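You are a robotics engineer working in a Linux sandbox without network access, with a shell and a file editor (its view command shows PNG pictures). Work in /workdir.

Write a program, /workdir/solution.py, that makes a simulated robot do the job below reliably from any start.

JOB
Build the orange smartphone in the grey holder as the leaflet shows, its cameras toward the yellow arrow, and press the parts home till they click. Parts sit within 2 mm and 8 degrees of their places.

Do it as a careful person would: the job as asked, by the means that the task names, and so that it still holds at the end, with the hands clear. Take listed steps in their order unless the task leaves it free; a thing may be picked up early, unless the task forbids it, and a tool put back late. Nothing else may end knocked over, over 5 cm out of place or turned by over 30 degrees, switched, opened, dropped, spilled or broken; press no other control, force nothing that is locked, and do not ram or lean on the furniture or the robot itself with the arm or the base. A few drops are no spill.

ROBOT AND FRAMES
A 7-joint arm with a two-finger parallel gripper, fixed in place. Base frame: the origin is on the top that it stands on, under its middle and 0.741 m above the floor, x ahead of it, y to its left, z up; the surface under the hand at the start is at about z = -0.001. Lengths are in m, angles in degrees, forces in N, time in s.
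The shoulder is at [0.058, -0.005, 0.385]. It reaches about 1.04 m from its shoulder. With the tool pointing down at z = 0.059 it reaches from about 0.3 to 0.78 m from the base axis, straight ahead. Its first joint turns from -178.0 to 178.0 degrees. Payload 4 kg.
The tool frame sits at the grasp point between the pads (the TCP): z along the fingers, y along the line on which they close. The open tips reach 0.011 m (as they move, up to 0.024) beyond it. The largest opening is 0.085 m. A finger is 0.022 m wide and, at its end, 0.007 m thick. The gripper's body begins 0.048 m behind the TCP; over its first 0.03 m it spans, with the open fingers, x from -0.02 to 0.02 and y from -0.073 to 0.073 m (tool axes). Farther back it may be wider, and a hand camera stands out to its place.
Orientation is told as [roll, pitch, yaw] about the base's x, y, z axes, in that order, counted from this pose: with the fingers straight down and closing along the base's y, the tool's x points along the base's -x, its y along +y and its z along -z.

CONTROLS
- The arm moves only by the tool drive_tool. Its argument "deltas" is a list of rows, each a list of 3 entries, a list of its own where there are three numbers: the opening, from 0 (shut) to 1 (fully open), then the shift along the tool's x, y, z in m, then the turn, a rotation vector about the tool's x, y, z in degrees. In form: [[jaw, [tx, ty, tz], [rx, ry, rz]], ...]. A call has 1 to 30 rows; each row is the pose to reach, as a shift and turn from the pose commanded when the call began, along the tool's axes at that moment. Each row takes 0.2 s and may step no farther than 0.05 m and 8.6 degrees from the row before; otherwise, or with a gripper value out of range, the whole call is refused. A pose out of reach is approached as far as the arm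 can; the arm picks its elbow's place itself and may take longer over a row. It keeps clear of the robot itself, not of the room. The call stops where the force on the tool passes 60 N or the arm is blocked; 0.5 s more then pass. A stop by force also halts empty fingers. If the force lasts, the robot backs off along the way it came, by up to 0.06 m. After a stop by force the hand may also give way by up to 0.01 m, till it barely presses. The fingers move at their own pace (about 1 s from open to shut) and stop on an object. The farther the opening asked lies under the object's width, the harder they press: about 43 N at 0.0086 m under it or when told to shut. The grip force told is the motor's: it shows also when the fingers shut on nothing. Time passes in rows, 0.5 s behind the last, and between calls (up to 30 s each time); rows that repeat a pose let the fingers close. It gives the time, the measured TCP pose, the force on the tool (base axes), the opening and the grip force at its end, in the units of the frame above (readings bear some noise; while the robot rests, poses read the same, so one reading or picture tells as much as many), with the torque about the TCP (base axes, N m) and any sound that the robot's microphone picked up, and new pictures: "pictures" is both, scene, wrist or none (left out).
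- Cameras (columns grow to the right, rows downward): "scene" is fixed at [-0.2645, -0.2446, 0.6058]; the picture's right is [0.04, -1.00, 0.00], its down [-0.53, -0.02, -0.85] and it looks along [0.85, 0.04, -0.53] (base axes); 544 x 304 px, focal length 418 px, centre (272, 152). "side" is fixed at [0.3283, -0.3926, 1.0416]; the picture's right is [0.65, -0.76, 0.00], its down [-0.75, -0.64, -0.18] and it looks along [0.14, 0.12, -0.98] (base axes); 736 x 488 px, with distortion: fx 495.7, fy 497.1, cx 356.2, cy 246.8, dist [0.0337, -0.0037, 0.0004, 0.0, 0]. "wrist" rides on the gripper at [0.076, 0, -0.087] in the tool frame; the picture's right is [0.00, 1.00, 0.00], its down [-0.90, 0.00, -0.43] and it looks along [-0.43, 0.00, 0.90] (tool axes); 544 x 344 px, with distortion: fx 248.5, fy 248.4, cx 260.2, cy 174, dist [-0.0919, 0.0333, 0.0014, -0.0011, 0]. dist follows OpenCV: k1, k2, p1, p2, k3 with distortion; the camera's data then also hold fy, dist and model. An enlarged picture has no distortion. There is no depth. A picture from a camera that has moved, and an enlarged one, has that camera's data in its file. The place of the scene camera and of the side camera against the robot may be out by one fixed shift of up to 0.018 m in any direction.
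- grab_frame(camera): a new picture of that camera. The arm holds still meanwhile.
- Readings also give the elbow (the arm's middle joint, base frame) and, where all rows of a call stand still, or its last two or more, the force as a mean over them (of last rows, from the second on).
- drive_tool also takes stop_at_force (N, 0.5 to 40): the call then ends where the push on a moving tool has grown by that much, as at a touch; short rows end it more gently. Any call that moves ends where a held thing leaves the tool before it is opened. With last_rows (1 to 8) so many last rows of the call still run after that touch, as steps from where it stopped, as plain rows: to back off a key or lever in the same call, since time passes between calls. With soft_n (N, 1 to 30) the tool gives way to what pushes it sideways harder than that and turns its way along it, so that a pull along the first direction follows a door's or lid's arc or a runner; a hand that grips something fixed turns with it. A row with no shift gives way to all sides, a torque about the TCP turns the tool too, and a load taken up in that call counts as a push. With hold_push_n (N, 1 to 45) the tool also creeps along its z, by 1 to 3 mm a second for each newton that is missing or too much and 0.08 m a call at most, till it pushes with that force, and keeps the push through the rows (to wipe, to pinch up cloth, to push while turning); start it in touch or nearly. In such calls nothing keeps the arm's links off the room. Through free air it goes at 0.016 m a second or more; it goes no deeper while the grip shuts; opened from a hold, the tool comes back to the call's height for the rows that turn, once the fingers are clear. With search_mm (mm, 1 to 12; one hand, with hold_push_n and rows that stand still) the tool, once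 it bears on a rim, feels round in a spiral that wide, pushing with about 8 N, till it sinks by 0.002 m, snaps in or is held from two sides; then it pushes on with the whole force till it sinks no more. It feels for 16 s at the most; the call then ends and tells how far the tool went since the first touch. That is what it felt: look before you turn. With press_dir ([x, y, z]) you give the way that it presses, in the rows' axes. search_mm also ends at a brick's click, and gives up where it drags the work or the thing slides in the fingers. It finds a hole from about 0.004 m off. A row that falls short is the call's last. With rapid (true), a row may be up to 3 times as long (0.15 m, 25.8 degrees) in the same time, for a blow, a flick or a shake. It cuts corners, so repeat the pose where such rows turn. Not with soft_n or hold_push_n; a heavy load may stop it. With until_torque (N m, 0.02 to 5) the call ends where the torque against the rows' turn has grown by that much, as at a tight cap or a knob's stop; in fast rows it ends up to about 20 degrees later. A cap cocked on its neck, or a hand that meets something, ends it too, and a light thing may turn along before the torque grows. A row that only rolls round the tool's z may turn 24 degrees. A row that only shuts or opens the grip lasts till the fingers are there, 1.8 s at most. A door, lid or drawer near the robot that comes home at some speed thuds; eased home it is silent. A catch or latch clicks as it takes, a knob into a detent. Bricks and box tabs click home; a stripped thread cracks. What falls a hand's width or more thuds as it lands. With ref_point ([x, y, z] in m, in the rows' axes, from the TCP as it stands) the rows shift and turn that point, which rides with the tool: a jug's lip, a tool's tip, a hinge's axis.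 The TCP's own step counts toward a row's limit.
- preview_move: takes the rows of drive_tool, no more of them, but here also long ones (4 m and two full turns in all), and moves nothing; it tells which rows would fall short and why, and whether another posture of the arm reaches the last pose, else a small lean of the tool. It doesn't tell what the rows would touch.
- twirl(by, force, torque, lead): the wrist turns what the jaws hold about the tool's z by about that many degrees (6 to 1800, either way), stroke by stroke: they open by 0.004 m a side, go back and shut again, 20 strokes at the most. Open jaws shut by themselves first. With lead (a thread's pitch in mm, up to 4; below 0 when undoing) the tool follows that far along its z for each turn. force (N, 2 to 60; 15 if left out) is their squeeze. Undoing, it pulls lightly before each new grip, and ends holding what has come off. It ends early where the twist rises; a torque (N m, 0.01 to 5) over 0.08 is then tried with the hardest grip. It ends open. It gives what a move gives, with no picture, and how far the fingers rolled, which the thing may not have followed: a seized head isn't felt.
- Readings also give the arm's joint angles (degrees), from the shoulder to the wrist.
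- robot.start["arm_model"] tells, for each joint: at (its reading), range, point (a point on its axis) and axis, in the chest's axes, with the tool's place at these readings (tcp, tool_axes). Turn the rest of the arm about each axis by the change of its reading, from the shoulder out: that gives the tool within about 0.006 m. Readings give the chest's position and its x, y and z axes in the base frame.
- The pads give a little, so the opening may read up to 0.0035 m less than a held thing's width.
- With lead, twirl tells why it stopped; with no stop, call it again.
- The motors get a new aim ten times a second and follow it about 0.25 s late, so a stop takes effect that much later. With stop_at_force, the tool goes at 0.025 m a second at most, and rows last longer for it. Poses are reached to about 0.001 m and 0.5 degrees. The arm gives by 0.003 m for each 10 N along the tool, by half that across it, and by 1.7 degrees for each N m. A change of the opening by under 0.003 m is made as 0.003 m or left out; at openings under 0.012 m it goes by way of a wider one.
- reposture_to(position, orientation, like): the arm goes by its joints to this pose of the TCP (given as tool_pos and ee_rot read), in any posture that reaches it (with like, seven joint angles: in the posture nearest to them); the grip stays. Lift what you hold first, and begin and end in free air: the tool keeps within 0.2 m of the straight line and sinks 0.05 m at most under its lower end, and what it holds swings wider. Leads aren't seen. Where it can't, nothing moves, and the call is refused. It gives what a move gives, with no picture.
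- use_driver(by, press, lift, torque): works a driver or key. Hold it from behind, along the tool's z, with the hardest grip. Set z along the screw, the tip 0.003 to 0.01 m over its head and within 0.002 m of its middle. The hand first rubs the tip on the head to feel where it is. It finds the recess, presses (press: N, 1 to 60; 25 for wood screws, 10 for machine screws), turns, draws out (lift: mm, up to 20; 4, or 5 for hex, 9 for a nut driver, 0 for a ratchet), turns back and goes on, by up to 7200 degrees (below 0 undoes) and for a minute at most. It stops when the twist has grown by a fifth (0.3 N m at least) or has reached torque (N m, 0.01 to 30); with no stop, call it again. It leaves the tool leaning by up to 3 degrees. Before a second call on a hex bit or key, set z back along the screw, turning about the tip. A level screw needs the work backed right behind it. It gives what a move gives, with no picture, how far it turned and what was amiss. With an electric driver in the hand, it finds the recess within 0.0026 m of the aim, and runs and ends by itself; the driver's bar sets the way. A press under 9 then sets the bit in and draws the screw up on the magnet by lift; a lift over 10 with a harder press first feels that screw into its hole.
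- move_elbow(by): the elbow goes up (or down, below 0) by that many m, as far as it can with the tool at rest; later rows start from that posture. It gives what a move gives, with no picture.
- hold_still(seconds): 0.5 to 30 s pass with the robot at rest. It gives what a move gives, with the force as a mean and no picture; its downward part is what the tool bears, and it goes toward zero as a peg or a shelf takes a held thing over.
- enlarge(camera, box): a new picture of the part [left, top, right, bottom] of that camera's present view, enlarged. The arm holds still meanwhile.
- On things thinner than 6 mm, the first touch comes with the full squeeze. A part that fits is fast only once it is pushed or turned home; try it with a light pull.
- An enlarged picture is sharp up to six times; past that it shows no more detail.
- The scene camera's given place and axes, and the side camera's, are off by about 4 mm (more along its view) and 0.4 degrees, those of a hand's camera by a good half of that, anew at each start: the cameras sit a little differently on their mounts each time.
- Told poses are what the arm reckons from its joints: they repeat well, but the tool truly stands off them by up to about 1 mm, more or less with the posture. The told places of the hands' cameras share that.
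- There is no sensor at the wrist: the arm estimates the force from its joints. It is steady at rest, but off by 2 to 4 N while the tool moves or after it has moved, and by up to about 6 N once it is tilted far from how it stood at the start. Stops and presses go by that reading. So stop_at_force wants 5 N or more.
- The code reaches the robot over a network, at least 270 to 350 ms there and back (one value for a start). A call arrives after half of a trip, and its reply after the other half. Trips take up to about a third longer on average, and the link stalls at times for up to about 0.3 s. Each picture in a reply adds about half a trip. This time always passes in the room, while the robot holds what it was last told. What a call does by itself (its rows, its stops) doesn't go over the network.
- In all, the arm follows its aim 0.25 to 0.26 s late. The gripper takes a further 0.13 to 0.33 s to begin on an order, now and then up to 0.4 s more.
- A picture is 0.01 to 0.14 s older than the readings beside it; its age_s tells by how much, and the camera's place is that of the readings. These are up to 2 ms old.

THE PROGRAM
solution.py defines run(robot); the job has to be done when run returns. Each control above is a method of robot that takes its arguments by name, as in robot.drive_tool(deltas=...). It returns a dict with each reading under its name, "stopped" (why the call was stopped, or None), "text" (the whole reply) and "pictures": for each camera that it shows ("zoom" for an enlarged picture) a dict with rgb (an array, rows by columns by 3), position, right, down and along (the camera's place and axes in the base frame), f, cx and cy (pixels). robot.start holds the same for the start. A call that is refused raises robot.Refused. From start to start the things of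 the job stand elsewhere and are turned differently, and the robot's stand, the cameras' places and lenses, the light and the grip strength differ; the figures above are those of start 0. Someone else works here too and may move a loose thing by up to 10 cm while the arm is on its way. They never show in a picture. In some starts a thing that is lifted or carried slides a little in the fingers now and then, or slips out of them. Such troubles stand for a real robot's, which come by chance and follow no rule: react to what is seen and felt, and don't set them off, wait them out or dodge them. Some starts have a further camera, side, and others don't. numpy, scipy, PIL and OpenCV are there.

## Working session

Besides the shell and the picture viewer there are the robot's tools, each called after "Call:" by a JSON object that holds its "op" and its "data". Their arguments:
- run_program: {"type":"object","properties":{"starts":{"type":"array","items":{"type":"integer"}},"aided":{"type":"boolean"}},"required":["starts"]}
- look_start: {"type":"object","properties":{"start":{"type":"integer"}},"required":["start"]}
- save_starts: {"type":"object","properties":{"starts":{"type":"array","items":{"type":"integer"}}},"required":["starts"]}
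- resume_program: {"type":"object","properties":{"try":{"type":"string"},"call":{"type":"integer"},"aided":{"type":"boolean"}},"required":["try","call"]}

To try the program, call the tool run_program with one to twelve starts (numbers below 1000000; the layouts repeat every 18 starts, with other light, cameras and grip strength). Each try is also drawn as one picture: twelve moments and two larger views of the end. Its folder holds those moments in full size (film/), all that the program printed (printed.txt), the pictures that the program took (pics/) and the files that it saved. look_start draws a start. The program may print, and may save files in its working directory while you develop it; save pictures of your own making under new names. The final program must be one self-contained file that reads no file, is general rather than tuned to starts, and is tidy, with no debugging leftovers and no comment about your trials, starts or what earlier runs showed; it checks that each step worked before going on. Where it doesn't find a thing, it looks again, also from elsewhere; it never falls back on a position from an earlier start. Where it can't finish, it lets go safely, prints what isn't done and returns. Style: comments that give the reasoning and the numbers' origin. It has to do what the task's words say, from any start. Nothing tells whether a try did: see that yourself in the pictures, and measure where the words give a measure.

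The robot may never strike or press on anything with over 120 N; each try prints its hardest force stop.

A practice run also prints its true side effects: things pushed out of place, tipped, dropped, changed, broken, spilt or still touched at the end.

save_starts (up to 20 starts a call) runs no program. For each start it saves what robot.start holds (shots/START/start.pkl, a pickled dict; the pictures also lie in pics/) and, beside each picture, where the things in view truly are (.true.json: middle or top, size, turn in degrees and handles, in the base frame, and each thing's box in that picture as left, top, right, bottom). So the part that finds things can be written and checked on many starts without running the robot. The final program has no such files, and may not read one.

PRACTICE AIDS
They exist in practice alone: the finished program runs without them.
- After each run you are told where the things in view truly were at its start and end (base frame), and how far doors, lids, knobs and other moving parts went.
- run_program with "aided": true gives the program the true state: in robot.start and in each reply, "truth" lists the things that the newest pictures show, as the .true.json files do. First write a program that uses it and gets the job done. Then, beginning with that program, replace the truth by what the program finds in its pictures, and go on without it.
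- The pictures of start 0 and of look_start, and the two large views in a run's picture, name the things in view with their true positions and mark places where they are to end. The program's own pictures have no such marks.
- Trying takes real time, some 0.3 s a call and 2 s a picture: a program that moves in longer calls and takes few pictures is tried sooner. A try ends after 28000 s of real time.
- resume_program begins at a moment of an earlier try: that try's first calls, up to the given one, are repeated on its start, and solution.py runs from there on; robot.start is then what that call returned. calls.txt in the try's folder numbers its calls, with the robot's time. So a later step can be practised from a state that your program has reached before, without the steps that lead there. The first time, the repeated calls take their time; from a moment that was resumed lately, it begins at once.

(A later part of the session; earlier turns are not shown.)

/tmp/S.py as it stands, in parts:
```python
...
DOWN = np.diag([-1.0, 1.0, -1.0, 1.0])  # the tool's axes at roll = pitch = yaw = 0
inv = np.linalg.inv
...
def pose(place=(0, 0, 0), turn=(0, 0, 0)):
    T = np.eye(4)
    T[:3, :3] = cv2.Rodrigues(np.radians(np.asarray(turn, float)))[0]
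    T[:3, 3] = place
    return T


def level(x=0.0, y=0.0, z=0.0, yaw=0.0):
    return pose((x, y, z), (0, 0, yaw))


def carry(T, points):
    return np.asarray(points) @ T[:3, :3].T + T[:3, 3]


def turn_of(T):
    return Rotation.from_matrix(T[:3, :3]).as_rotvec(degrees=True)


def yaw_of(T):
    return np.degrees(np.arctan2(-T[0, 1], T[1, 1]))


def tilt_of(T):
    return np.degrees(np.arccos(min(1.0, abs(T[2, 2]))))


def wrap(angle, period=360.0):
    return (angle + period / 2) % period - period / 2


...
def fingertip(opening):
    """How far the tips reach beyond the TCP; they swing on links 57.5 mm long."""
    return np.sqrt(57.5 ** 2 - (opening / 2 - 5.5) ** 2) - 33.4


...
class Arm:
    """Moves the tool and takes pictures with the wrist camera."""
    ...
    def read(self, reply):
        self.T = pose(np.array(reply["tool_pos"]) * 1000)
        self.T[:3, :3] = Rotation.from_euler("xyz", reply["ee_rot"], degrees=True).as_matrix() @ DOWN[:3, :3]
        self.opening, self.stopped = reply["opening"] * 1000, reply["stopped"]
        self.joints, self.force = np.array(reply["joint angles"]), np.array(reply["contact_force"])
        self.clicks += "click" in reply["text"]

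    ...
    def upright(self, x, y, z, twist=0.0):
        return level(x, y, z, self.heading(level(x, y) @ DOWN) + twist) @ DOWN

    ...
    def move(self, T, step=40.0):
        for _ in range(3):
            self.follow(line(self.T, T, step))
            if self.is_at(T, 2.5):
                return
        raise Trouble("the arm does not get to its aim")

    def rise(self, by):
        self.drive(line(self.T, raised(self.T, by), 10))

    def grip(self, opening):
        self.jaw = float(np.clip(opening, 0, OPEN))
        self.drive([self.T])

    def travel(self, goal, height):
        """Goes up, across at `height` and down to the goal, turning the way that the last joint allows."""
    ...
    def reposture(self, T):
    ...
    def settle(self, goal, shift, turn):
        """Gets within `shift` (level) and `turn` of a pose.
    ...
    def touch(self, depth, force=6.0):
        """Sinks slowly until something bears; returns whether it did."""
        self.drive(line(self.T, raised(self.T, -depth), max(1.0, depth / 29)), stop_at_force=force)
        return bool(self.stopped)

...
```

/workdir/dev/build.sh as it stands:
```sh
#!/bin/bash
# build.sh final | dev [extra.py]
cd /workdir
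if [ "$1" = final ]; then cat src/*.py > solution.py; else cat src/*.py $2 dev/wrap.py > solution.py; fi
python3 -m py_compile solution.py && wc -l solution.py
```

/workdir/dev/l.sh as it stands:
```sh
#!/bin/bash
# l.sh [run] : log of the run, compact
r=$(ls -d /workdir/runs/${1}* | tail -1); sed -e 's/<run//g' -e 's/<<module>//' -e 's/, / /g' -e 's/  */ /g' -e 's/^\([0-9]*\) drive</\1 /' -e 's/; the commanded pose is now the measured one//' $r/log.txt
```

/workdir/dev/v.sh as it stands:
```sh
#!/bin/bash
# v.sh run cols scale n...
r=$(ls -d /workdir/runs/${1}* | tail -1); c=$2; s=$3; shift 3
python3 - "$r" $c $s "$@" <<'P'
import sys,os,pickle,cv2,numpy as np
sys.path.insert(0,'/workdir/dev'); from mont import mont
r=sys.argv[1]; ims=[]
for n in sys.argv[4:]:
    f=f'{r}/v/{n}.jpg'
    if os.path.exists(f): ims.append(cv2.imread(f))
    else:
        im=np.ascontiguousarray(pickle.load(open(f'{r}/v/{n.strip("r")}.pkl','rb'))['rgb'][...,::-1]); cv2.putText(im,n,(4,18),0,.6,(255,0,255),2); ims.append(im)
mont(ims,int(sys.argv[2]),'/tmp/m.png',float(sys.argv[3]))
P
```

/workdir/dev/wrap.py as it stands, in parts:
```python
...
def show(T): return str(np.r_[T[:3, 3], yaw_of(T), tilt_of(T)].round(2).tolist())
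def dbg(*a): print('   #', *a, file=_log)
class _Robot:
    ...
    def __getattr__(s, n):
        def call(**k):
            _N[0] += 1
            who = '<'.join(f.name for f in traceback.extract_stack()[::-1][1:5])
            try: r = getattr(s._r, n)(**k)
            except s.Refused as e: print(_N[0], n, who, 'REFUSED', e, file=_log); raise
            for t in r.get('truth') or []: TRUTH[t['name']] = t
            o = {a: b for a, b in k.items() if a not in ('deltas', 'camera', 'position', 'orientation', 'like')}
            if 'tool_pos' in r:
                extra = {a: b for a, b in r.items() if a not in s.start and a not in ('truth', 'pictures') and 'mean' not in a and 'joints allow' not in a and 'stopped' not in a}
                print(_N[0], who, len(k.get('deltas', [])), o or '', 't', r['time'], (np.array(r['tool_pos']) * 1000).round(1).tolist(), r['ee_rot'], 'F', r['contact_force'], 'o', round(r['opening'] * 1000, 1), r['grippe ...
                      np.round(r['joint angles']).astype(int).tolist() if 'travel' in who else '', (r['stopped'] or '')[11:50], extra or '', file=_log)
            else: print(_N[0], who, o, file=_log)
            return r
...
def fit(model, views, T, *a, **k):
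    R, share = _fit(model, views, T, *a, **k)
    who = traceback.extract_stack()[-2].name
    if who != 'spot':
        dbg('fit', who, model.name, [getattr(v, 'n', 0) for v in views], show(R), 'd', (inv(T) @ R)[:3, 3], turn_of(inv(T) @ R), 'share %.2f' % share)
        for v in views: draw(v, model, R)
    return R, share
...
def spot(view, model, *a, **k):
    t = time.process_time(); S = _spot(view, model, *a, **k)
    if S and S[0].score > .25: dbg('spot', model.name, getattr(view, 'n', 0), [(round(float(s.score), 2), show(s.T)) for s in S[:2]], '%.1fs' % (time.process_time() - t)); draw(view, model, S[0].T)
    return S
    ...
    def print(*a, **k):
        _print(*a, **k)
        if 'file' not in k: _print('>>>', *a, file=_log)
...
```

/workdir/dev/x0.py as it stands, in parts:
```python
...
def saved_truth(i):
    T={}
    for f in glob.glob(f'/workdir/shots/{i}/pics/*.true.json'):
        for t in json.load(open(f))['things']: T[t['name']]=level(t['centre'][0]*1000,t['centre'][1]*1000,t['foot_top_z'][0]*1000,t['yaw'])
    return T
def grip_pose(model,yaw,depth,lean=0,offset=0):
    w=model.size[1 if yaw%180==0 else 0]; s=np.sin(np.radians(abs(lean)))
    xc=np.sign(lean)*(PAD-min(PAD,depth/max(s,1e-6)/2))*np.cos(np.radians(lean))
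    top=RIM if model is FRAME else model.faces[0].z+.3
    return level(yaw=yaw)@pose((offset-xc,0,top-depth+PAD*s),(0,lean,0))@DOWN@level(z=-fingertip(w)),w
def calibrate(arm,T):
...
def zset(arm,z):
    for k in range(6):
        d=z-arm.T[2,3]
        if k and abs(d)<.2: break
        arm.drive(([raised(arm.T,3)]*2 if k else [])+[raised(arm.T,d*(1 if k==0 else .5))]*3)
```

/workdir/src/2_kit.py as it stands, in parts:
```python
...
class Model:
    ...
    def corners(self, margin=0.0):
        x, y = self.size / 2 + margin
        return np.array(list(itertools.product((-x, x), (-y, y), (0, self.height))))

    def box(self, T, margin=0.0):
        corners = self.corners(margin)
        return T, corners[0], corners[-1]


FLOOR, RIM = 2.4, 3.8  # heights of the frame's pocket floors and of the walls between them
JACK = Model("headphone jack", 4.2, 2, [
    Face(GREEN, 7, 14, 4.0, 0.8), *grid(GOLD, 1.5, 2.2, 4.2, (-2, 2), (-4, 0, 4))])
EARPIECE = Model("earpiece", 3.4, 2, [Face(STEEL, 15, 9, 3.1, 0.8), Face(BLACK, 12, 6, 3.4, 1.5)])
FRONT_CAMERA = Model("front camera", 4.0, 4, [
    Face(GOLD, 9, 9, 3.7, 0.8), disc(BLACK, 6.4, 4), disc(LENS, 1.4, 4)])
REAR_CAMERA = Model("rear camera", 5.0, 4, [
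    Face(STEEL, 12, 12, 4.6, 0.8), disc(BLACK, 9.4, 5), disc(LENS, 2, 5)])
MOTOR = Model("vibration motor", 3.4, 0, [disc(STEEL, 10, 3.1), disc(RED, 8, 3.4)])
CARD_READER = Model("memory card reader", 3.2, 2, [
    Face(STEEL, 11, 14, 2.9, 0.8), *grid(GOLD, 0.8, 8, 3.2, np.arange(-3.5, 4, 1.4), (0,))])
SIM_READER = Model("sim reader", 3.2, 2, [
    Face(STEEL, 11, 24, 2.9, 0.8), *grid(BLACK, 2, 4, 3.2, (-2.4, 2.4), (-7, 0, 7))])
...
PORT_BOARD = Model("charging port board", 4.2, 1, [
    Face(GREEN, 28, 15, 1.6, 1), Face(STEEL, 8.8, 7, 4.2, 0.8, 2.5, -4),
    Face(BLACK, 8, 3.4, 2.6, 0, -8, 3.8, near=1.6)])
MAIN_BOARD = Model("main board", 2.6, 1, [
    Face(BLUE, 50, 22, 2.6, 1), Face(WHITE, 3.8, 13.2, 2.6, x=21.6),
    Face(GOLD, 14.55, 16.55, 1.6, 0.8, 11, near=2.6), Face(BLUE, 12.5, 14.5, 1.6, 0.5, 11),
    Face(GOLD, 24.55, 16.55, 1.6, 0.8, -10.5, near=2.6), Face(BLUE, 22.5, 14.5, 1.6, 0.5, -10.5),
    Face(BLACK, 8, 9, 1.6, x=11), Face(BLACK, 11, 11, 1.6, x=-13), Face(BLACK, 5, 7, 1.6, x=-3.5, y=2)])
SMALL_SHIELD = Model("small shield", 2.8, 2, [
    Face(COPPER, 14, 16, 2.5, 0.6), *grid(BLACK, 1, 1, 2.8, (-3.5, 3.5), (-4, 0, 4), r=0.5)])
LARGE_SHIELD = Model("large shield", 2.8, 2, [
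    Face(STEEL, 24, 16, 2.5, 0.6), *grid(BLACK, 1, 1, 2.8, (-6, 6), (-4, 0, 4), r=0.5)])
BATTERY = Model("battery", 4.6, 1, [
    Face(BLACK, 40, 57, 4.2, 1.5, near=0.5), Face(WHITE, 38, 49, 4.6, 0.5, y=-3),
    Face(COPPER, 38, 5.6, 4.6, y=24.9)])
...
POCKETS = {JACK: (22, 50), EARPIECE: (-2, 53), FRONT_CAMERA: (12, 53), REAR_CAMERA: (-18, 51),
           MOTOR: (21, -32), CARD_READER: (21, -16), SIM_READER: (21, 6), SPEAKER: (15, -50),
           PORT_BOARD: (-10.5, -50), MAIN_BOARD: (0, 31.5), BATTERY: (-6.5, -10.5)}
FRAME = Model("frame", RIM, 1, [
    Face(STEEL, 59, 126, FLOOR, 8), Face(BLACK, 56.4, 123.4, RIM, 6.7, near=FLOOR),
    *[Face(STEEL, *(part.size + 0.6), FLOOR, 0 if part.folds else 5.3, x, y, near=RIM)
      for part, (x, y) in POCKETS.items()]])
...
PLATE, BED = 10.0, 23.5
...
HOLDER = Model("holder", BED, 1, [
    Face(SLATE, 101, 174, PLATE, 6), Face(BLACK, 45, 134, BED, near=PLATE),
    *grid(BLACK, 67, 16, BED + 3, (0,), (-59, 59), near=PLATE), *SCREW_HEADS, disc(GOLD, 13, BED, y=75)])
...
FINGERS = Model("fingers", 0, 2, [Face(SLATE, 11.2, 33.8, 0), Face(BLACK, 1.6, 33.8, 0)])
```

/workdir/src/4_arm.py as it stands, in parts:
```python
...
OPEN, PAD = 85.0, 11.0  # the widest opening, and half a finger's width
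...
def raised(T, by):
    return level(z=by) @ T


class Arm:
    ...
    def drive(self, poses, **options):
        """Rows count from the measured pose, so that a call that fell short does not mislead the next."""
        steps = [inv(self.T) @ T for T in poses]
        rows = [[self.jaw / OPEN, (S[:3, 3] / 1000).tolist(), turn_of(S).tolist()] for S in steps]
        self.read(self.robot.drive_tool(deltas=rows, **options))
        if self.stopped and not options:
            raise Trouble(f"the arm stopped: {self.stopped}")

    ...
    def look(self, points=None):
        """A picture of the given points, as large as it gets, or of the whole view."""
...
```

```bash
cd /workdir && dev/l.sh | sed -n '/spot rear/,$p' | grep -E 'RES|grip' | sed -e "s/{'stop_at_force': 6.0}//" -e 's/ t [0-9.]* / /' | cut -c1-120 | grep -B3 'X$' | grep -v '^--' | head -42; cat dev/x0.py - > dev/x4.py <<'E'
def run(robot):
    arm=Arm(robot); Hd=level(591,-189,15.5,-44.3)
    arm.reposture(arm.upright(*Hd[:2,3],300)); arm.jaw=0
    P=lambda z,lean=0,roll=0,w=0: Hd@level(0,0,z,270)@pose(turn=(roll,lean,0))@DOWN@level(z=-fingertip(w))
    arm.travel(P(6),90)
    for w in (0,10,20,36):
        arm.grip(w); arm.touch(12); dbg('RES w',w,arm.T[2,3]-fingertip(arm.opening)); arm.rise(4)
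        if w==0: z0=None
    arm.grip(10); arm.touch(12); Hd[2,3]=arm.T[2,3]-fingertip(10); arm.rise(5); arm.grip(0)
    for lean,roll in ((3,0),(6,0),(10,0),(20,0),(30,0),(45,0),(-10,0),(0,5),(0,10),(0,20),(0,-10)):
        z=11*np.sin(np.radians(abs(lean)))+7*np.sin(np.radians(abs(roll)))
        arm.move(P(z+6,lean,roll)); arm.touch(12); dbg('RES lean',lean,roll,'tilt %.1f h %.2f box %.2f'%(tilt_of(arm.T),carry(inv(Hd)@arm.T,(0,0,fingertip(0)))[2],z)); arm.rise(8)
    arm.jaw=53; arm.move(P(6,w=45)); arm.settle(P(6,w=45),.3,.3)
    for d in (8,5,3.5,3,2.5,2,1.6,1.2,.9,.6,.3):
        zset(arm,Hd[2,3]-d+fingertip(45)); z=arm.T[2,3]
        try: arm.grip(41)
        except Trouble: pass
        dbg('RES grip depth %.2f rise %.1f o %.1f'%(Hd[2,3]+fingertip(45)-z,arm.T[2,3]-z,arm.opening),robot.hold_still(seconds=.5)['gripper_force']); arm.grip(53)
E
dev/build.sh dev dev/x4.py
```

```text
 # RES rear camera vis base 2.92 touch base [3.05 3.05] [ -5. 55. -1. 98. 2. 27. -52.]
21 grip 1 [549.4 -31.3 36.5] [-0.2 0.2 126.1] F [0.4 -0.5 -0.3] o 14.7 0.0 
24 grip 1 [550.3 -31.5 30.6] [-0.4 0.3 126.1] F [1.8 0.5 2.6] o 10.3 0.4 row 1: the held thing left the tool; th 
 # RES 2.3 X
25 grip 1 [550.2 -31.5 30.5] [-0.3 0.3 126.1] F [0.8 -0.6 1.0] o 24.4 0.0 
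34 grip 1 [521.9 5.7 35.0] [0.1 0.0 126.2] F [1.0 -1.2 0.4] o 2.8 0.1 
 # RES X
 # RES front camera vis base 3.38 touch base [ 2.97 -0.93] [ 6. 53. 1. 108. -2. 19. -57.]
51 grip 1 [495.7 42.6 30.5] [0.1 0.0 126.6] F [0.7 -0.1 1.2] o 12.0 0.1 
53 grip 1 [495.5 42.6 27.2] [0.1 0.0 126.6] F [0.2 -1.1 1.7] o 6.0 0.1 
 # RES 2.0(0.1 -3.0 0) X
73 grip 1 [468.5 78.4 28.9] [0.0 -0.1 -144.0] F [0.6 -0.6 1.2] o 6.9 36.4 
75 grip 1 [468.5 78.4 28.9] [0.0 -0.1 -144.0] F [0.8 -0.1 1.0] o 9.9 0.0 
78 grip 1 [468.5 77.9 30.7] [0.1 -0.1 -144.0] F [1.7 -1.3 3.0] o 4.4 0.5 
 # RES 2.2(0.2 -0.1 35) 2.0(-0.1 -0.1 36) 1.4(1.1 -2.6 0) X
 # RES small shield vis base 2.83 touch base [2.91 3.11] [ 2. 50. -6. 123. 36. 8. -5.]
91 grip 1 [418.7 44.2 33.1] [0.0 0.1 -143.6] F [1.2 -1.0 0.6] o 16.8 0.0 
95 grip 1 [419.3 44.2 29.0] [0.1 0.1 -143.8] F [0.4 0.5 4.2] o 9.2 0.8 
 # RES 2.4(1.5 -4.8 0) X
 # RES large shield vis base 3.53 touch base [2.9 2.9] [ 2. 51. 2. 118. -7. 12. -48.]
111 grip 1 [449.7 3.5 33.9] [0.1 0.0 126.2] F [0.1 0.8 1.2] o 19.1 0.1 
118 grip 1 [449.7 3.6 28.2] [0.1 0.0 126.2] F [0.1 -0.7 1.5] o 14.5 0.1 
 # RES 1.5(0.0 -1.5 0) X
 # RES sim reader vis base 3.77 touch base [3.08 2.98] [ -8. 50. -3. 127. 34. 3. 8.]
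179 grip 1 [395.6 -32.9 34.0] [0.0 0.3 -144.0] F [0.7 -0.9 0.9] o 14.0 0.0 
183 grip 1 [396.2 -33.5 29.0] [0.1 0.4 -144.0] F [1.1 -0.9 1.7] o 6.0 0.0 row 1: the held thing left the tool; th 
 # RES 2.2 X
 # RES memory card reader vis base 2.23 touch base [2.98 2.98] [ 2. 50. 2. 133. 31. -3. 4.]
199 grip 1 [366.9 4.1 34.1] [0.2 0.0 -143.8] F [-0.2 -1.0 -0.2] o 14.0 0.0 
202 grip 1 [367.3 4.3 29.6] [0.1 -0.4 -143.8] F [-0.4 -0.4 0.7] o 9.9 0.0 row 1: the held thing left the tool; th 
 # RES 2.4 X
 # RES vibration motor vis base 1.53 touch base [2.86 3.01] [-10. 50. 4. 134. 37. -5. 12.]
214 grip 1 [349.9 -66.0 34.7] [-0.2 -0.1 -143.8] F [-0.5 -1.1 0.9] o 12.9 0.0 
219 grip 1 [350.3 -65.3 28.7] [-0.3 -0.1 -143.7] F [-1.1 1.0 3.0] o 7.6 0.5 
 # RES 2.2(0.5 -2.4 0) X
738 solution.py
```

Call:
{"op": "run_program", "data": {"starts": [7], "aided": true}}

```text
start 7: the program ran to its end; ended at 189 s after 114 calls; force stops 0; side effects: none; picture: runs/012_start7/film.png
truly, at the start (base frame, m): small phone frame middle [0.394, -0.125, 0.005], turned -54.0 degrees; phone earpiece middle [0.522, 0.006, 0.005], turned -54.0 degrees; headphone jack middle [0.468, 0.078, 0.005], turned -54.0 degrees; sim reader middle [0.395, -0.033, 0.004], turned -54.0 degrees; memory card reader middle [0.368, 0.004, 0.004], turned -54.0 degrees; vibration motor middle [0.351, -0.066, 0.005], turned -54.0 degrees; phone loudspeaker middle [0.596, -0.332, 0.005], turned -55.0 degrees; rear camera middle [0.549, -0.032, 0.005], turned -54.0 degrees; front camera middle [0.494, 0.043, 0.005], turned -54.0 degrees; small main board middle [0.49, -0.053, 0.004], turned -54.0 degrees; large shield middle [0.448, 0.004, 0.004], turned -54.0 degrees; small shield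 middle [0.419, 0.044, 0.004], turned -54.0 degrees; charging port board middle [0.288, -0.065, 0.005], turned -54.0 degrees; small phone battery middle [0.539, -0.38, 0.005], turned -55.0 degrees; wide board bracket middle [0.453, -0.272, -0.006], turned -25.0 degrees; narrow antenna bracket middle [0.732, -0.263, 0.002], turned -55.0 degrees
truly, at the end (base frame, m): small phone frame middle [0.394, -0.125, 0.005], turned -54.0 degrees; phone earpiece middle [0.522, 0.006, 0.005], turned -54.0 degrees; headphone jack middle [0.468, 0.078, 0.005], turned -54.0 degrees; sim reader middle [0.395, -0.033, 0.004], turned -54.0 degrees; memory card reader middle [0.368, 0.004, 0.004], turned -54.0 degrees; vibration motor middle [0.351, -0.066, 0.005], turned -54.0 degrees; phone loudspeaker middle [0.596, -0.332, 0.005], turned -55.0 degrees; rear camera middle [0.549, -0.032, 0.005], turned -54.0 degrees; front camera middle [0.494, 0.043, 0.005], turned -54.0 degrees; small main board middle [0.49, -0.053, 0.004], turned -54.0 degrees; large shield middle [0.448, 0.004, 0.004], turned -54.0 degrees; small shield middle [0.419, 0.044, 0.004], turned -54.0 degrees; charging port board middle [0.288, -0.065, 0.005], turned -54.0 degrees; small phone battery middle [0.539, -0.38, 0.005], turned -55.0 degrees; wide board bracket middle [0.453, -0.272, -0.006], turned -25.0 degrees; narrow antenna bracket middle [0.732, -0.263, 0.002], turned -55.0 degrees
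calls 114 real 88 cpu 1
```

```bash
cd /workdir && dev/l.sh | grep 'RES'
```

```text
 # RES w 0 15.963647914983262
 # RES w 10 16.402630494952206
 # RES w 20 16.276357408133947
 # RES w 36 16.186298464635215
 # RES lean 3 0 tilt 2.6 h 0.39 box 0.58
 # RES lean 6 0 tilt 6.2 h 1.10 box 1.15
 # RES lean 10 0 tilt 9.8 h 1.61 box 1.91
 # RES lean 20 0 tilt 20.1 h 3.61 box 3.76
 # RES lean 30 0 tilt 29.9 h 5.43 box 5.50
 # RES lean 45 0 tilt 44.8 h 7.48 box 7.78
 # RES lean -10 0 tilt 9.7 h 1.90 box 1.91
 # RES lean 0 5 tilt 4.6 h 0.34 box 0.61
 # RES lean 0 10 tilt 10.2 h 0.74 box 1.22
 # RES lean 0 20 tilt 19.8 h 1.07 box 2.39
 # RES lean 0 -10 tilt 10.0 h 0.42 box 1.22
 # RES grip depth 7.83 rise 0.1 o 44.9 21.7
 # RES grip depth 4.93 rise -0.1 o 44.9 21.4
 # RES grip depth 3.33 rise 0.1 o 44.9 21.7
 # RES grip depth 3.13 rise 0.0 o 44.9 21.7
 # RES grip depth 2.43 rise -0.2 o 44.9 21.5
 # RES grip depth 1.83 rise 0.2 o 44.9 17.1
 # RES grip depth 1.53 rise 0.0 o 44.9 17.2
 # RES grip depth 1.23 rise 0.5 o 43.9 16.9
 # RES grip depth 0.83 rise -0.1 o 44.4 17.0
 # RES grip depth 0.53 rise 0.1 o 43.2 18.8
 # RES grip depth 0.23 rise 0.2 o 42.3 17.0
```

```bash
cd /workdir
cat dev/x0.py - > dev/x5.py <<'E'
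def pick(arm,model,T,G,w):
    arm.jaw=min(w+12,OPEN); arm.travel(raised(T@G,8),75)
    v=arm.look(carry(T,model.corners(5))); T=spot(v,model,T,6,15,(2,2,.01,.1,.1,5))[0].T
    arm.settle(T@G,.4,.5); zset(arm,(T@G)[2,3]); H=inv(arm.T)@T
    arm.grip(w+2); arm.grip(w-3); arm.rise(20)
    v=arm.look(carry(arm.T@H,model.corners(3)))
    return inv(arm.T)@fit(model,[v],arm.T@H,(1,1,.01,.5,.5,2))[0]
def place(arm,model,H,w,base,B,seat,boxes):
    arm.travel(raised(B@seat@inv(H),7),75)
    v2=arm.look(carry(B@seat,model.corners(16))); H=inv(arm.T)@fit(model,[v2],arm.T@H,(1,1,.01,.5,.5,2))[0]
    v2.boxes+=[model.box(arm.T@H,1)]+[m.box(B@S,.6) for m,S in boxes]; B=fit(base,[v2],B,(1,1,.02,.1,.1,1),1.5)[0]
    arm.settle(B@seat@inv(H),.15,.25); arm.touch(14)
    E=inv(B@seat)@arm.T@H; dbg('RES at touch',model.name,E[:3,3],turn_of(E))
    return B
def run(robot):
    arm=Arm(robot); tr=saved_truth(7); F0=tr['small phone frame']
    arm.reposture(arm.upright(*F0[:2,3],300))
    F0=calibrate(arm,F0); Hd=level(591.3,-189,16.2-BED,-44.2)
    G,w=grip_pose(FRAME,270,4); H=pick(arm,FRAME,F0,G,w)
    Hd=place(arm,FRAME,H,w,HOLDER,Hd,level(z=BED),[])
    B=arm.T@H; arm.grip(w+6); arm.rise(10); arm.grip(0); arm.touch(14); B[2,3]=arm.T[2,3]-fingertip(0)-FLOOR
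    def press():
        z=arm.T[2,3]; out=[]
        for k in range(9):
            n=arm.clicks; arm.drive([raised(arm.T,-2)]*2); out.append('%.0fN %.1f%s'%(arm.force[2],arm.T[2,3]-z,' CLICK'*(arm.clicks>n)))
        dbg('RES',*out); arm.rise(32)
    press(); arm.grip(40)
    v=arm.look(carry(B,FRAME.corners(12))); B=fit(FRAME,[v],level(*B[:3,3],yaw_of(B)),(1,1,.02,.1,.1,1))[0]; dbg('RES B',show(B)); boxes=[]
    for model,xy,yaw,off in ((EARPIECE,(-30,180),180,(0,0)),(SIM_READER,(-74,55),270,(0,.6)),(MOTOR,(-74,0),270,(-1,0)),(JACK,(-120,180),270,(-1.5,0)),(REAR_CAMERA,(16,180),180,(0,0)),(FRONT_CAMERA,(-76,180),180,(0,0))):
      try:
        G,w=grip_pose(model,yaw,3.1); H=pick(arm,model,F0@level(*xy),G,w)
        seat=level(*POCKETS[model],FLOOR)
        B=place(arm,model,H,w,FRAME,B,seat@level(*off),boxes)
        arm.grip(w+6); arm.rise(10); v=arm.look(carry(B@seat,model.corners(6))); dbg('RES pic',v.n)
        arm.grip(0); arm.touch(20); dbg('RES top',arm.T[2,3]-fingertip(0)-(B@seat)[2,3]-model.height)
        press(); arm.grip(30); v=arm.look(carry(B@seat,model.corners(6))); dbg('RES pic',v.n); boxes.append((model,seat))
      except Trouble as e: dbg('RES',e); arm.rise(20)
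E
dev/build.sh dev dev/x5.py
```

```text
757 solution.py
```

Call:
{"op": "run_program", "data": {"starts": [7], "aided": true}}

```text
start 7: the program ran to its end; ended at 376 s after 260 calls; force stops 0; side effects: none; picture: runs/013_start7/film.png
truly, at the start (base frame, m): small phone frame middle [0.394, -0.125, 0.005], turned -54.0 degrees; phone earpiece middle [0.522, 0.006, 0.005], turned -54.0 degrees; headphone jack middle [0.468, 0.078, 0.005], turned -54.0 degrees; sim reader middle [0.395, -0.033, 0.004], turned -54.0 degrees; memory card reader middle [0.368, 0.004, 0.004], turned -54.0 degrees; vibration motor middle [0.351, -0.066, 0.005], turned -54.0 degrees; phone loudspeaker middle [0.596, -0.332, 0.005], turned -55.0 degrees; rear camera middle [0.549, -0.032, 0.005], turned -54.0 degrees; front camera middle [0.494, 0.043, 0.005], turned -54.0 degrees; small main board middle [0.49, -0.053, 0.004], turned -54.0 degrees; large shield middle [0.448, 0.004, 0.004], turned -54.0 degrees; small shield middle [0.419, 0.044, 0.004], turned -54.0 degrees; charging port board middle [0.288, -0.065, 0.005], turned -54.0 degrees; small phone battery middle [0.539, -0.38, 0.005], turned -55.0 degrees; wide board bracket middle [0.453, -0.272, -0.006], turned -25.0 degrees; narrow antenna bracket middle [0.732, -0.263, 0.002], turned -55.0 degrees
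truly, at the end (base frame, m): small phone frame middle [0.591, -0.188, 0.018], turned -44.0 degrees; phone earpiece middle [0.626, -0.149, 0.02], turned -44.0 degrees; headphone jack middle [0.641, -0.168, 0.02], turned -44.0 degrees; sim reader middle [0.664, -0.268, -0.003], turned -95.0 degrees; memory card reader middle [0.368, 0.004, 0.004], turned -54.0 degrees; vibration motor middle [0.583, -0.226, 0.02], turned -42.0 degrees; phone loudspeaker middle [0.596, -0.332, 0.005], turned -55.0 degrees; rear camera middle [0.613, -0.139, 0.021], turned -44.0 degrees; front camera middle [0.636, -0.159, 0.022], turned -43.0 degrees; small main board middle [0.49, -0.053, 0.004], turned -54.0 degrees; large shield middle [0.448, 0.004, 0.004], turned -54.0 degrees; small shield middle [0.419, 0.044, 0.004], turned -54.0 degrees; charging port board middle [0.288, -0.065, 0.005], turned -54.0 degrees; small phone battery middle [0.539, -0.38, 0.005], turned -55.0 degrees; wide board bracket middle [0.453, -0.272, -0.006], turned -25.0 degrees; narrow antenna bracket middle [0.732, -0.263, 0.002], turned -55.0 degrees
calls 260 real 289 cpu 2
```

```bash
cd /workdir && dev/l.sh | grep -E 'RES|sound|click' | cut -c1-230; dev/v.sh 013 4 0.75 $(dev/l.sh | grep 'RES pic' | awk '{print $4}')
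```

```text
 # RES at touch frame [ 0.19 0.2 -0.02] [-0.19 -0.02 -0.05]
 # RES 5N -0.1 9N -0.2 13N -0.3 16N -0.3 20N -0.4 24N -0.5 27N -0.5 29N -0.5 33N -0.6
 # RES B [591.26 -188.83 15.87 -44.54 0.3]
 # RES at touch earpiece [-0.03 0.08 1.2 ] [-0.13 0.01 0.06]
 # RES pic 77
 # RES top -0.033949567837646466
 # RES 5N -0.1 8N -0.2 12N -0.3 15N -0.3 18N -0.4 22N -0.5 25N -0.5 27N -0.5 30N -0.6
 # RES pic 91
 # RES the arm stopped: stopped in row 12: the held thing left the tool
 # RES at touch vibration motor [0.22 0.2 1.79] [0.03 0.2 0.08]
 # RES pic 129
 # RES top -0.045762622161409805
 # RES 4N -0.1 8N -0.2 11N -0.3 15N -0.3 19N -0.4 22N -0.5 26N -0.5 30N -0.5 33N -0.8
 # RES pic 143
 # RES at touch headphone jack [0.55 0.27 1.07] [0.05 0.08 0.21]
 # RES pic 169
 # RES top -0.06319693527284276
 # RES 5N -0.1 8N -0.1 11N -0.2 15N -0.1 18N -0.1 22N -0.2 25N -0.2 26N -0.2 30N -0.3
 # RES pic 183
 # RES at touch rear camera [0.49 0.07 1.4 ] [ 0.13 -0.07 -0.09]
 # RES pic 211
 # RES top 1.465042620024942
 # RES 4N -0.2 7N -0.4 9N -1.3 13N -1.4 16N -1.5 20N -1.5 23N -1.6 27N -1.6 31N -1.7
 # RES pic 225
 # RES at touch front camera [0.24 0.02 3.71] [-0.05 0.03 -0.13]
 # RES pic 246
 # RES top 1.5822586742239153
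 # RES 5N -0.2 8N -0.4 11N -0.6 14N -0.8 16N -0.9 19N -0.9 23N -1.0 26N -1.1 30N -1.1
 # RES pic 260
```

View /tmp/m.png

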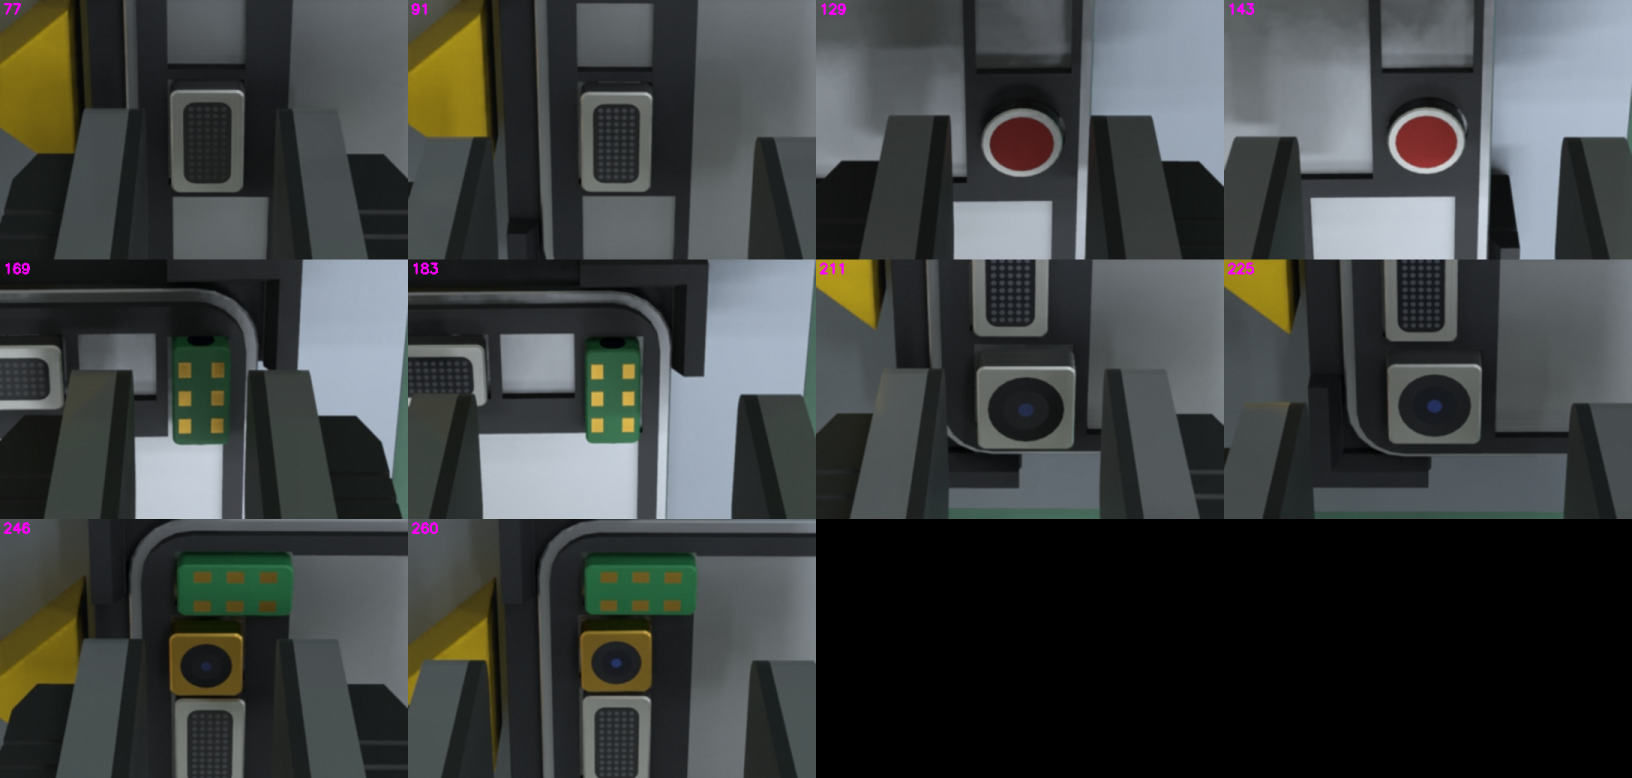

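```bash
cd /workdir && python3 - <<'E'
s=open('dev/wrap.py').read()
s=s.replace("                print(_N[0], who, len(k.get","""                odd = [l for l in r['text'].split('\\n') if l.split(':')[0] not in r and not l.startswith('stopped')]
                if odd: extra['TEXT'] = odd
                print(_N[0], who, len(k.get""")
open('dev/wrap.py','w').write(s)
s=open('dev/x5.py').read()
a=s.index('def run(')
open('dev/x0.py','w').write(s[:a])
open('dev/x6.py','w').write(s[:a]+'''
def run(robot):
    now=robot.start; robot.start=pickle.load(open('/workdir/shots/7/start.pkl','rb')); arm=Arm(robot); arm.read(now); arm.jaw=30
    arm.mount=arm.mount@pose((.32,-1.08,2.57))
    F0=level(394.68,-125.43,3.0,-53.77); B=level(591.26,-188.83,15.87,-44.54)
    def press(n=9):
        z=arm.T[2,3]; out=[]
        for k in range(n):
            c=arm.clicks; arm.drive([raised(arm.T,-3)]*2); out.append('%.0fN %.1f%s'%(arm.force[2],arm.T[2,3]-z,' CLICK'*(arm.clicks>c)))
        dbg('RES',*out); arm.rise(3*n+14)
    boxes=[(m,level(*POCKETS[m],FLOOR)) for m in (EARPIECE,MOTOR,JACK,REAR_CAMERA,FRONT_CAMERA)]
    arm.jaw=0; arm.travel(B@level(12,53,12,180)@DOWN@level(z=-24),50); arm.touch(10); press(10)
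    v=arm.look(carry(B@level(12,53),JACK.corners(6))); dbg('RES pic',v.n)
    T0=level(539,-380,3,-55)
    for model,T,yaw,seat,off in ((CARD_READER,F0@level(-120,55),270,None,4),(PORT_BOARD,F0@level(-112,-50),180,None,0),(MAIN_BOARD,F0@level(-2,120),270,None,2),(SMALL_SHIELD,F0@level(-122,120),270,level(11,31.5,4),2),(LARGE_SHIELD,F0@level(-72,120),270,level(-10.5,31.5,4),2),(BATTERY,T0,270,None,0)):
      try:
        G,w=grip_pose(model,yaw,3.1,0,off); H=pick(arm,model,T,G,w)
        if seat is None: seat=level(*POCKETS[model],FLOOR)
        B=place(arm,model,H,w,FRAME,B,seat,boxes)
        arm.grip(w+6); arm.rise(10); v=arm.look(carry(B@seat,model.corners(6))); dbg('RES pic',v.n)
        arm.grip(0); arm.touch(20); dbg('RES top',arm.T[2,3]-fingertip(0)-(B@seat)[2,3]-model.height,arm.clicks)
        press(); arm.grip(30); v=arm.look(carry(B@seat,model.corners(6))); dbg('RES pic',v.n); boxes.append((model,seat))
      except Trouble as e: dbg('RES',e); arm.rise(20)
''')
E
dev/build.sh dev dev/x6.py; dev/l.sh | grep -B14 'held thing' | head -16 | cut -c1-170;  tail -3 runs/013*/calls.txt
```

```text
759 solution.py
94 look<_look2<pick {'box': [214 177 305 235]}
 # spot sim reader 94 [(0.98 '[395.11 -33.08 2.9 -53.84 0.16]') (0.98 '[395.11 -33.08 2.9 -53.85 0.16]')] 0.1s
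95 settle<pick 3 t 142.6 [394.9 -32.8 34.1] [0.2 -0.3 -143.8] F [0.7 -0.7 1.1] o 22.8 0.0 
96 zset<pick 3 t 144.0 [394.6 -33.3 27.4] [0.2 -0.3 -143.8] F [-0.1 -0.3 1.3] o 22.8 0.0 
97 zset<pick 5 t 145.7 [395.6 -33.1 27.6] [0.2 -0.3 -143.8] F [0.4 -1.3 0.6] o 22.8 0.1 
98 zset<pick 5 t 147.5 [395.4 -33.1 27.3] [0.2 -0.3 -143.8] F [-0.6 0.0 0.0] o 22.8 0.0 
99 zset<pick 5 t 149.3 [394.7 -33.0 26.6] [0.2 -0.3 -143.8] F [0.6 -0.9 0.6] o 22.8 0.0 
100 zset<pick 5 t 151.1 [394.6 -33.1 26.6] [0.2 -0.3 -143.8] F [0.8 -1.2 2.7] o 22.8 0.0 
101 zset<pick 5 t 152.8 [394.9 -32.9 26.9] [0.2 -0.3 -143.8] F [0.8 -1.2 1.8] o 22.8 0.1 
102 grip<pick 1 t 154.2 [394.9 -32.9 26.9] [0.2 -0.3 -143.8] F [0.9 -1.0 1.7] o 12.9 0.1 
103 grip<pick 1 t 155.6 [394.9 -32.9 26.9] [0.2 -0.3 -143.8] F [0.8 -1.0 1.9] o 10.8 19.8 
104 rise<pick 3 t 156.9 [394.6 -32.8 47.5] [0.2 -0.2 -143.8] F [0.9 -0.7 0.1] o 10.8 20.2 
105 look<_look2<pick {'box': [215 184 306 242]}
 # fit pick sim reader [105] [394.69 -32.54 23.5 -54.08 0.14] d [-0.43 0.13 0. ] [-0.06 -0.07 -0.24] share 1.00
106 follow<travel<place 12 t 160.7 [611.3 -200.2 73.5] [-0.1 0.1 -134.5] F [0.5 -1.3 1.4] o 7.1 0.0 [-36 64 -33 74 38 53 41] row 12: the held thing left the tool; t 
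 # RES the arm stopped: stopped in row 12: the held thing left the tool
258 373.7 s drive_tool
259 375.2 s drive_tool
260 375.5 s enlarge
```

Call:
{"op": "resume_program", "data": {"try": "013_start7", "call": 259}}

```text
start 7: the program ran to its end; ended at 392 s after 12 calls; force stops 1, the hardest at 60 N; side effects: ph front camera is still touched; ph jack is still touched; picture: runs/014_start7/film.png
truly, at the start (base frame, m): small phone frame middle [0.394, -0.125, 0.005], turned -54.0 degrees; phone earpiece middle [0.522, 0.006, 0.005], turned -54.0 degrees; headphone jack middle [0.468, 0.078, 0.005], turned -54.0 degrees; sim reader middle [0.395, -0.033, 0.004], turned -54.0 degrees; memory card reader middle [0.368, 0.004, 0.004], turned -54.0 degrees; vibration motor middle [0.351, -0.066, 0.005], turned -54.0 degrees; phone loudspeaker middle [0.596, -0.332, 0.005], turned -55.0 degrees; rear camera middle [0.549, -0.032, 0.005], turned -54.0 degrees; front camera middle [0.494, 0.043, 0.005], turned -54.0 degrees; small main board middle [0.49, -0.053, 0.004], turned -54.0 degrees; large shield middle [0.448, 0.004, 0.004], turned -54.0 degrees; small shield middle [0.419, 0.044, 0.004], turned -54.0 degrees; charging port board middle [0.288, -0.065, 0.005], turned -54.0 degrees; small phone battery middle [0.539, -0.38, 0.005], turned -55.0 degrees; wide board bracket middle [0.453, -0.272, -0.006], turned -25.0 degrees; narrow antenna bracket middle [0.732, -0.263, 0.002], turned -55.0 degrees
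truly, at the end (base frame, m): small phone frame middle [0.592, -0.188, 0.018], turned -44.0 degrees; phone earpiece middle [0.627, -0.149, 0.02], turned -44.0 degrees; headphone jack middle [0.642, -0.168, 0.02], turned -44.0 degrees; sim reader middle [0.664, -0.268, -0.003], turned -95.0 degrees; memory card reader middle [0.368, 0.004, 0.004], turned -54.0 degrees; vibration motor middle [0.584, -0.226, 0.02], turned -42.0 degrees; phone loudspeaker middle [0.596, -0.332, 0.005], turned -55.0 degrees; rear camera middle [0.614, -0.139, 0.021], turned -44.0 degrees; front camera middle [0.637, -0.159, 0.02], turned -43.0 degrees; small main board middle [0.49, -0.053, 0.004], turned -54.0 degrees; large shield middle [0.448, 0.004, 0.004], turned -54.0 degrees; small shield middle [0.419, 0.044, 0.004], turned -54.0 degrees; charging port board middle [0.288, -0.065, 0.005], turned -54.0 degrees; small phone battery middle [0.539, -0.38, 0.005], turned -55.0 degrees; wide board bracket middle [0.453, -0.272, -0.006], turned -25.0 degrees; narrow antenna bracket middle [0.732, -0.263, 0.002], turned -55.0 degrees
Traceback (most recent call last):
  File "solution.py", line 756, in run
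    try: _run(_Robot(robot))
         ~~~~^^^^^^^^^^^^^^^
  File "solution.py", line 683, in run
    arm.jaw=0; arm.travel(B@level(12,53,12,180)@DOWN@level(z=-24),50); arm.touch(10); press(10)
                                                                                      ~~~~~^^^^
  File "solution.py", line 680, in press
    c=arm.clicks; arm.drive([raised(arm.T,-3)]*2); out.append('%.0fN %.1f%s'%(arm.force[2],arm.T[2,3]-z,' CLICK'*(arm.clicks>c)))
                  ~~~~~~~~~^^^^^^^^^^^^^^^^^^^^^^
  File "solution.py", line 507, in drive
    raise Trouble(f"the arm stopped: {self.stopped}")
<run_path>.Trouble: the arm stopped: stopped in row 2: the force on the tool passed its limit at 60 N (the readings are from after the stop); the commanded pose is now the measured one

calls 12 real 19 cpu 0
```

```bash
cd /workdir && ls runs | tail -1; dev/l.sh | grep -E 'RES|sound|click|TEXT' | cut -c1-250 | head -60; dev/v.sh 014 4 0.75 $(dev/l.sh | grep 'RES pic' | awk '{print $4}')
```

```text
014_start7
 c=arm.clicks; arm.drive([raised(arm.T,-3)]*2); out.append('%.0fN %.1f%s'%(arm.force[2],arm.T[2,3]-z,' CLICK'*(arm.clicks>c)))Traceback (most recent call last):
  File "<stdin>", line 9, in <module>
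  File "/workdir/dev/mont.py", line 3, in mont
    h=max(i.shape[0] for i in ims); w=max(i.shape[1] for i in ims)
ValueError: max() iterable argument is empty
```

View /tmp/m.png

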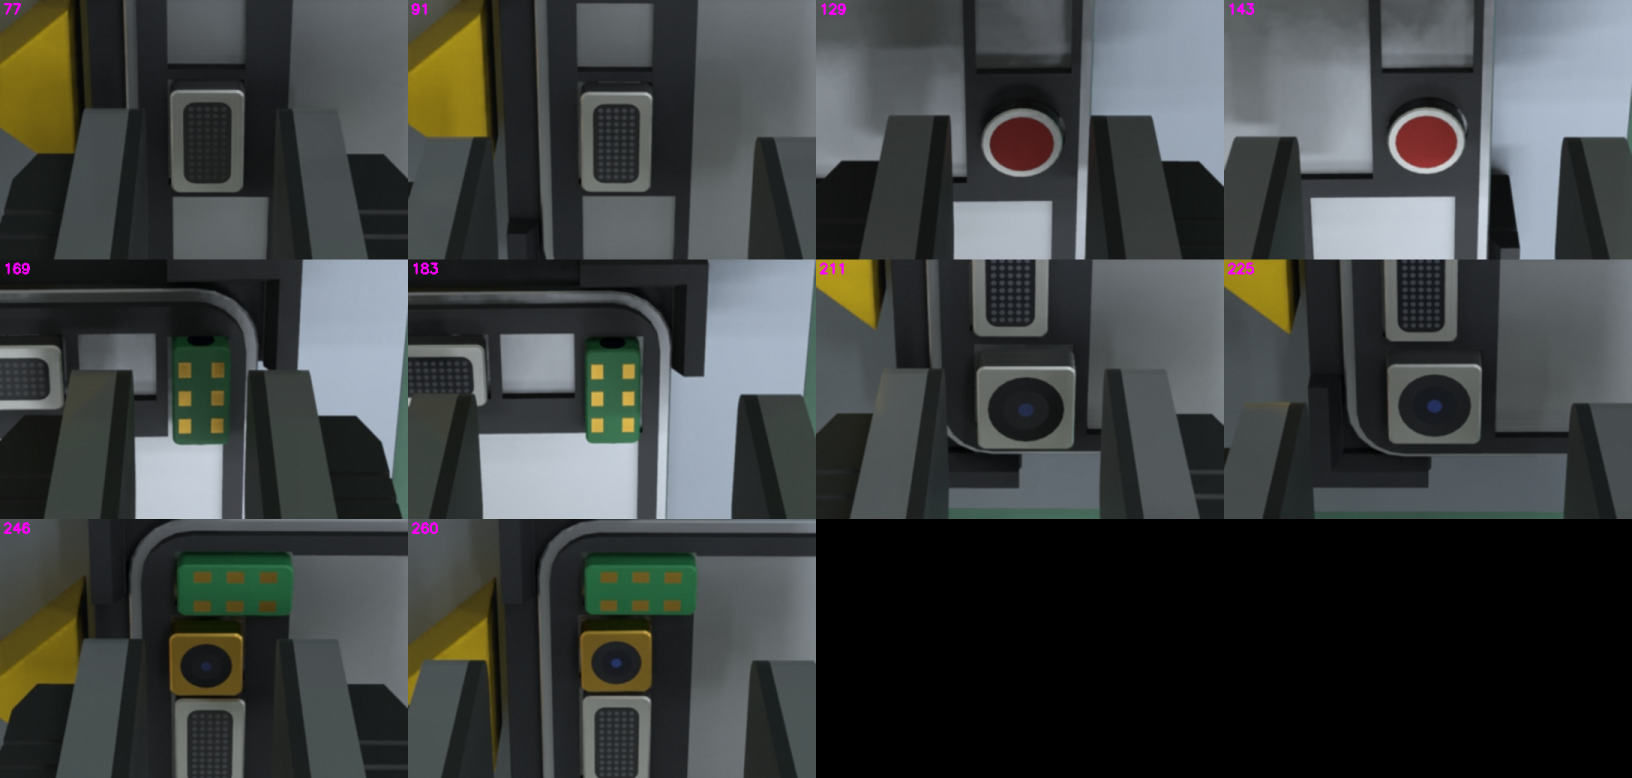

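```bash
cd /workdir && dev/l.sh | head -12 | cut -c1-100 | tail -10; sed -i 's/arm.jaw=0; arm.travel(B@level(12,53,12,180).*//; s/def press(n=9)/def press(n=7)/' dev/x6.py; sed -i '/carry(B@level(12,53),JACK/d' dev/x6.py; sed -i 's#^r=\(.*\); c=\$2#rm -f /tmp/m.png; r=\1; c=$2#' dev/v.sh; dev/build.sh dev dev/x6.py
```

```text
3 press 2 t 381.1 [637.5 -159.9 47.1] [-0.2 0.2 135.6] F [-0.2 1.3 7.4] o 0.0 33.1 
4 press 2 t 382.3 [637.7 -159.9 46.9] [-0.2 0.2 135.5] F [-1.7 0.8 11.8] o 0.0 32.5 
5 press 2 t 383.5 [638.3 -159.9 46.7] [-0.2 0.1 135.5] F [-4.6 2.3 17.2] o 0.0 33.0 
6 press 2 t 384.7 [638.6 -159.9 46.7] [-0.2 0.2 135.5] F [-5.3 1.7 20.4] o 0.0 32.8 
7 press 2 t 385.8 [638.6 -159.8 46.6] [-0.3 0.3 135.5] F [-6.5 2.5 25.0] o 0.0 32.4 
8 press 2 t 387.0 [638.7 -159.8 46.5] [-0.2 0.3 135.5] F [-8.7 3.0 30.2] o 0.0 32.9 
9 press 2 t 388.2 [638.7 -159.8 46.4] [-0.2 0.3 135.5] F [-11.3 3.5 35.2] o 0.0 32.8 
10 press 2 t 389.4 [638.7 -159.8 46.3] [-0.2 0.2 135.5] F [-13.4 4.2 40.5] o 0.0 32.8 
11 press 2 t 390.5 [638.6 -160.0 45.9] [-0.2 0.3 135.5] F [-15.0 3.7 43.8] o 0.0 32.8 {'heard': 'sna
12 press 2 t 392.2 [638.4 -160.9 46.1] [0.0 0.2 135.5] F [-1.1 -0.5 5.2] o 0.0 33.2 row 2: the force
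758 solution.py
```

Call:
{"op": "resume_program", "data": {"try": "013_start7", "call": 259}}

```text
start 7: the program ran to its end; ended at 688 s after 223 calls; force stops 0; side effects: none; picture: runs/015_start7/film.png
truly, at the start (base frame, m): small phone frame middle [0.394, -0.125, 0.005], turned -54.0 degrees; phone earpiece middle [0.522, 0.006, 0.005], turned -54.0 degrees; headphone jack middle [0.468, 0.078, 0.005], turned -54.0 degrees; sim reader middle [0.395, -0.033, 0.004], turned -54.0 degrees; memory card reader middle [0.368, 0.004, 0.004], turned -54.0 degrees; vibration motor middle [0.351, -0.066, 0.005], turned -54.0 degrees; phone loudspeaker middle [0.596, -0.332, 0.005], turned -55.0 degrees; rear camera middle [0.549, -0.032, 0.005], turned -54.0 degrees; front camera middle [0.494, 0.043, 0.005], turned -54.0 degrees; small main board middle [0.49, -0.053, 0.004], turned -54.0 degrees; large shield middle [0.448, 0.004, 0.004], turned -54.0 degrees; small shield middle [0.419, 0.044, 0.004], turned -54.0 degrees; charging port board middle [0.288, -0.065, 0.005], turned -54.0 degrees; small phone battery middle [0.539, -0.38, 0.005], turned -55.0 degrees; wide board bracket middle [0.453, -0.272, -0.006], turned -25.0 degrees; narrow antenna bracket middle [0.732, -0.263, 0.002], turned -55.0 degrees
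truly, at the end (base frame, m): small phone frame middle [0.592, -0.188, 0.018], turned -44.0 degrees; phone earpiece middle [0.629, -0.147, 0.021], turned -55.0 degrees; headphone jack middle [0.619, -0.241, -0.006], turned -45.0 degrees; sim reader middle [0.664, -0.268, -0.003], turned -95.0 degrees; memory card reader middle [0.596, -0.214, 0.02], turned -44.0 degrees; phone loudspeaker middle [0.596, -0.332, 0.005], turned -55.0 degrees; rear camera middle [0.614, -0.139, 0.021], turned -44.0 degrees; front camera middle [0.637, -0.159, 0.022], turned -44.0 degrees; small main board middle [0.614, -0.166, 0.02], turned -45.0 degrees; large shield middle [0.606, -0.158, 0.022], turned -44.0 degrees; small shield middle [0.621, -0.174, 0.022], turned -46.0 degrees; charging port board middle [0.549, -0.217, 0.02], turned -45.0 degrees; small phone battery middle [0.58, -0.191, 0.021], turned -45.0 degrees; wide board bracket middle [0.453, -0.272, -0.006], turned -25.0 degrees; narrow antenna bracket middle [0.732, -0.263, 0.002], turned -55.0 degrees; orange phone cover middle [0.833, -0.413, -0.004], turned 96.0 degrees
calls 223 real 288 cpu 2
```

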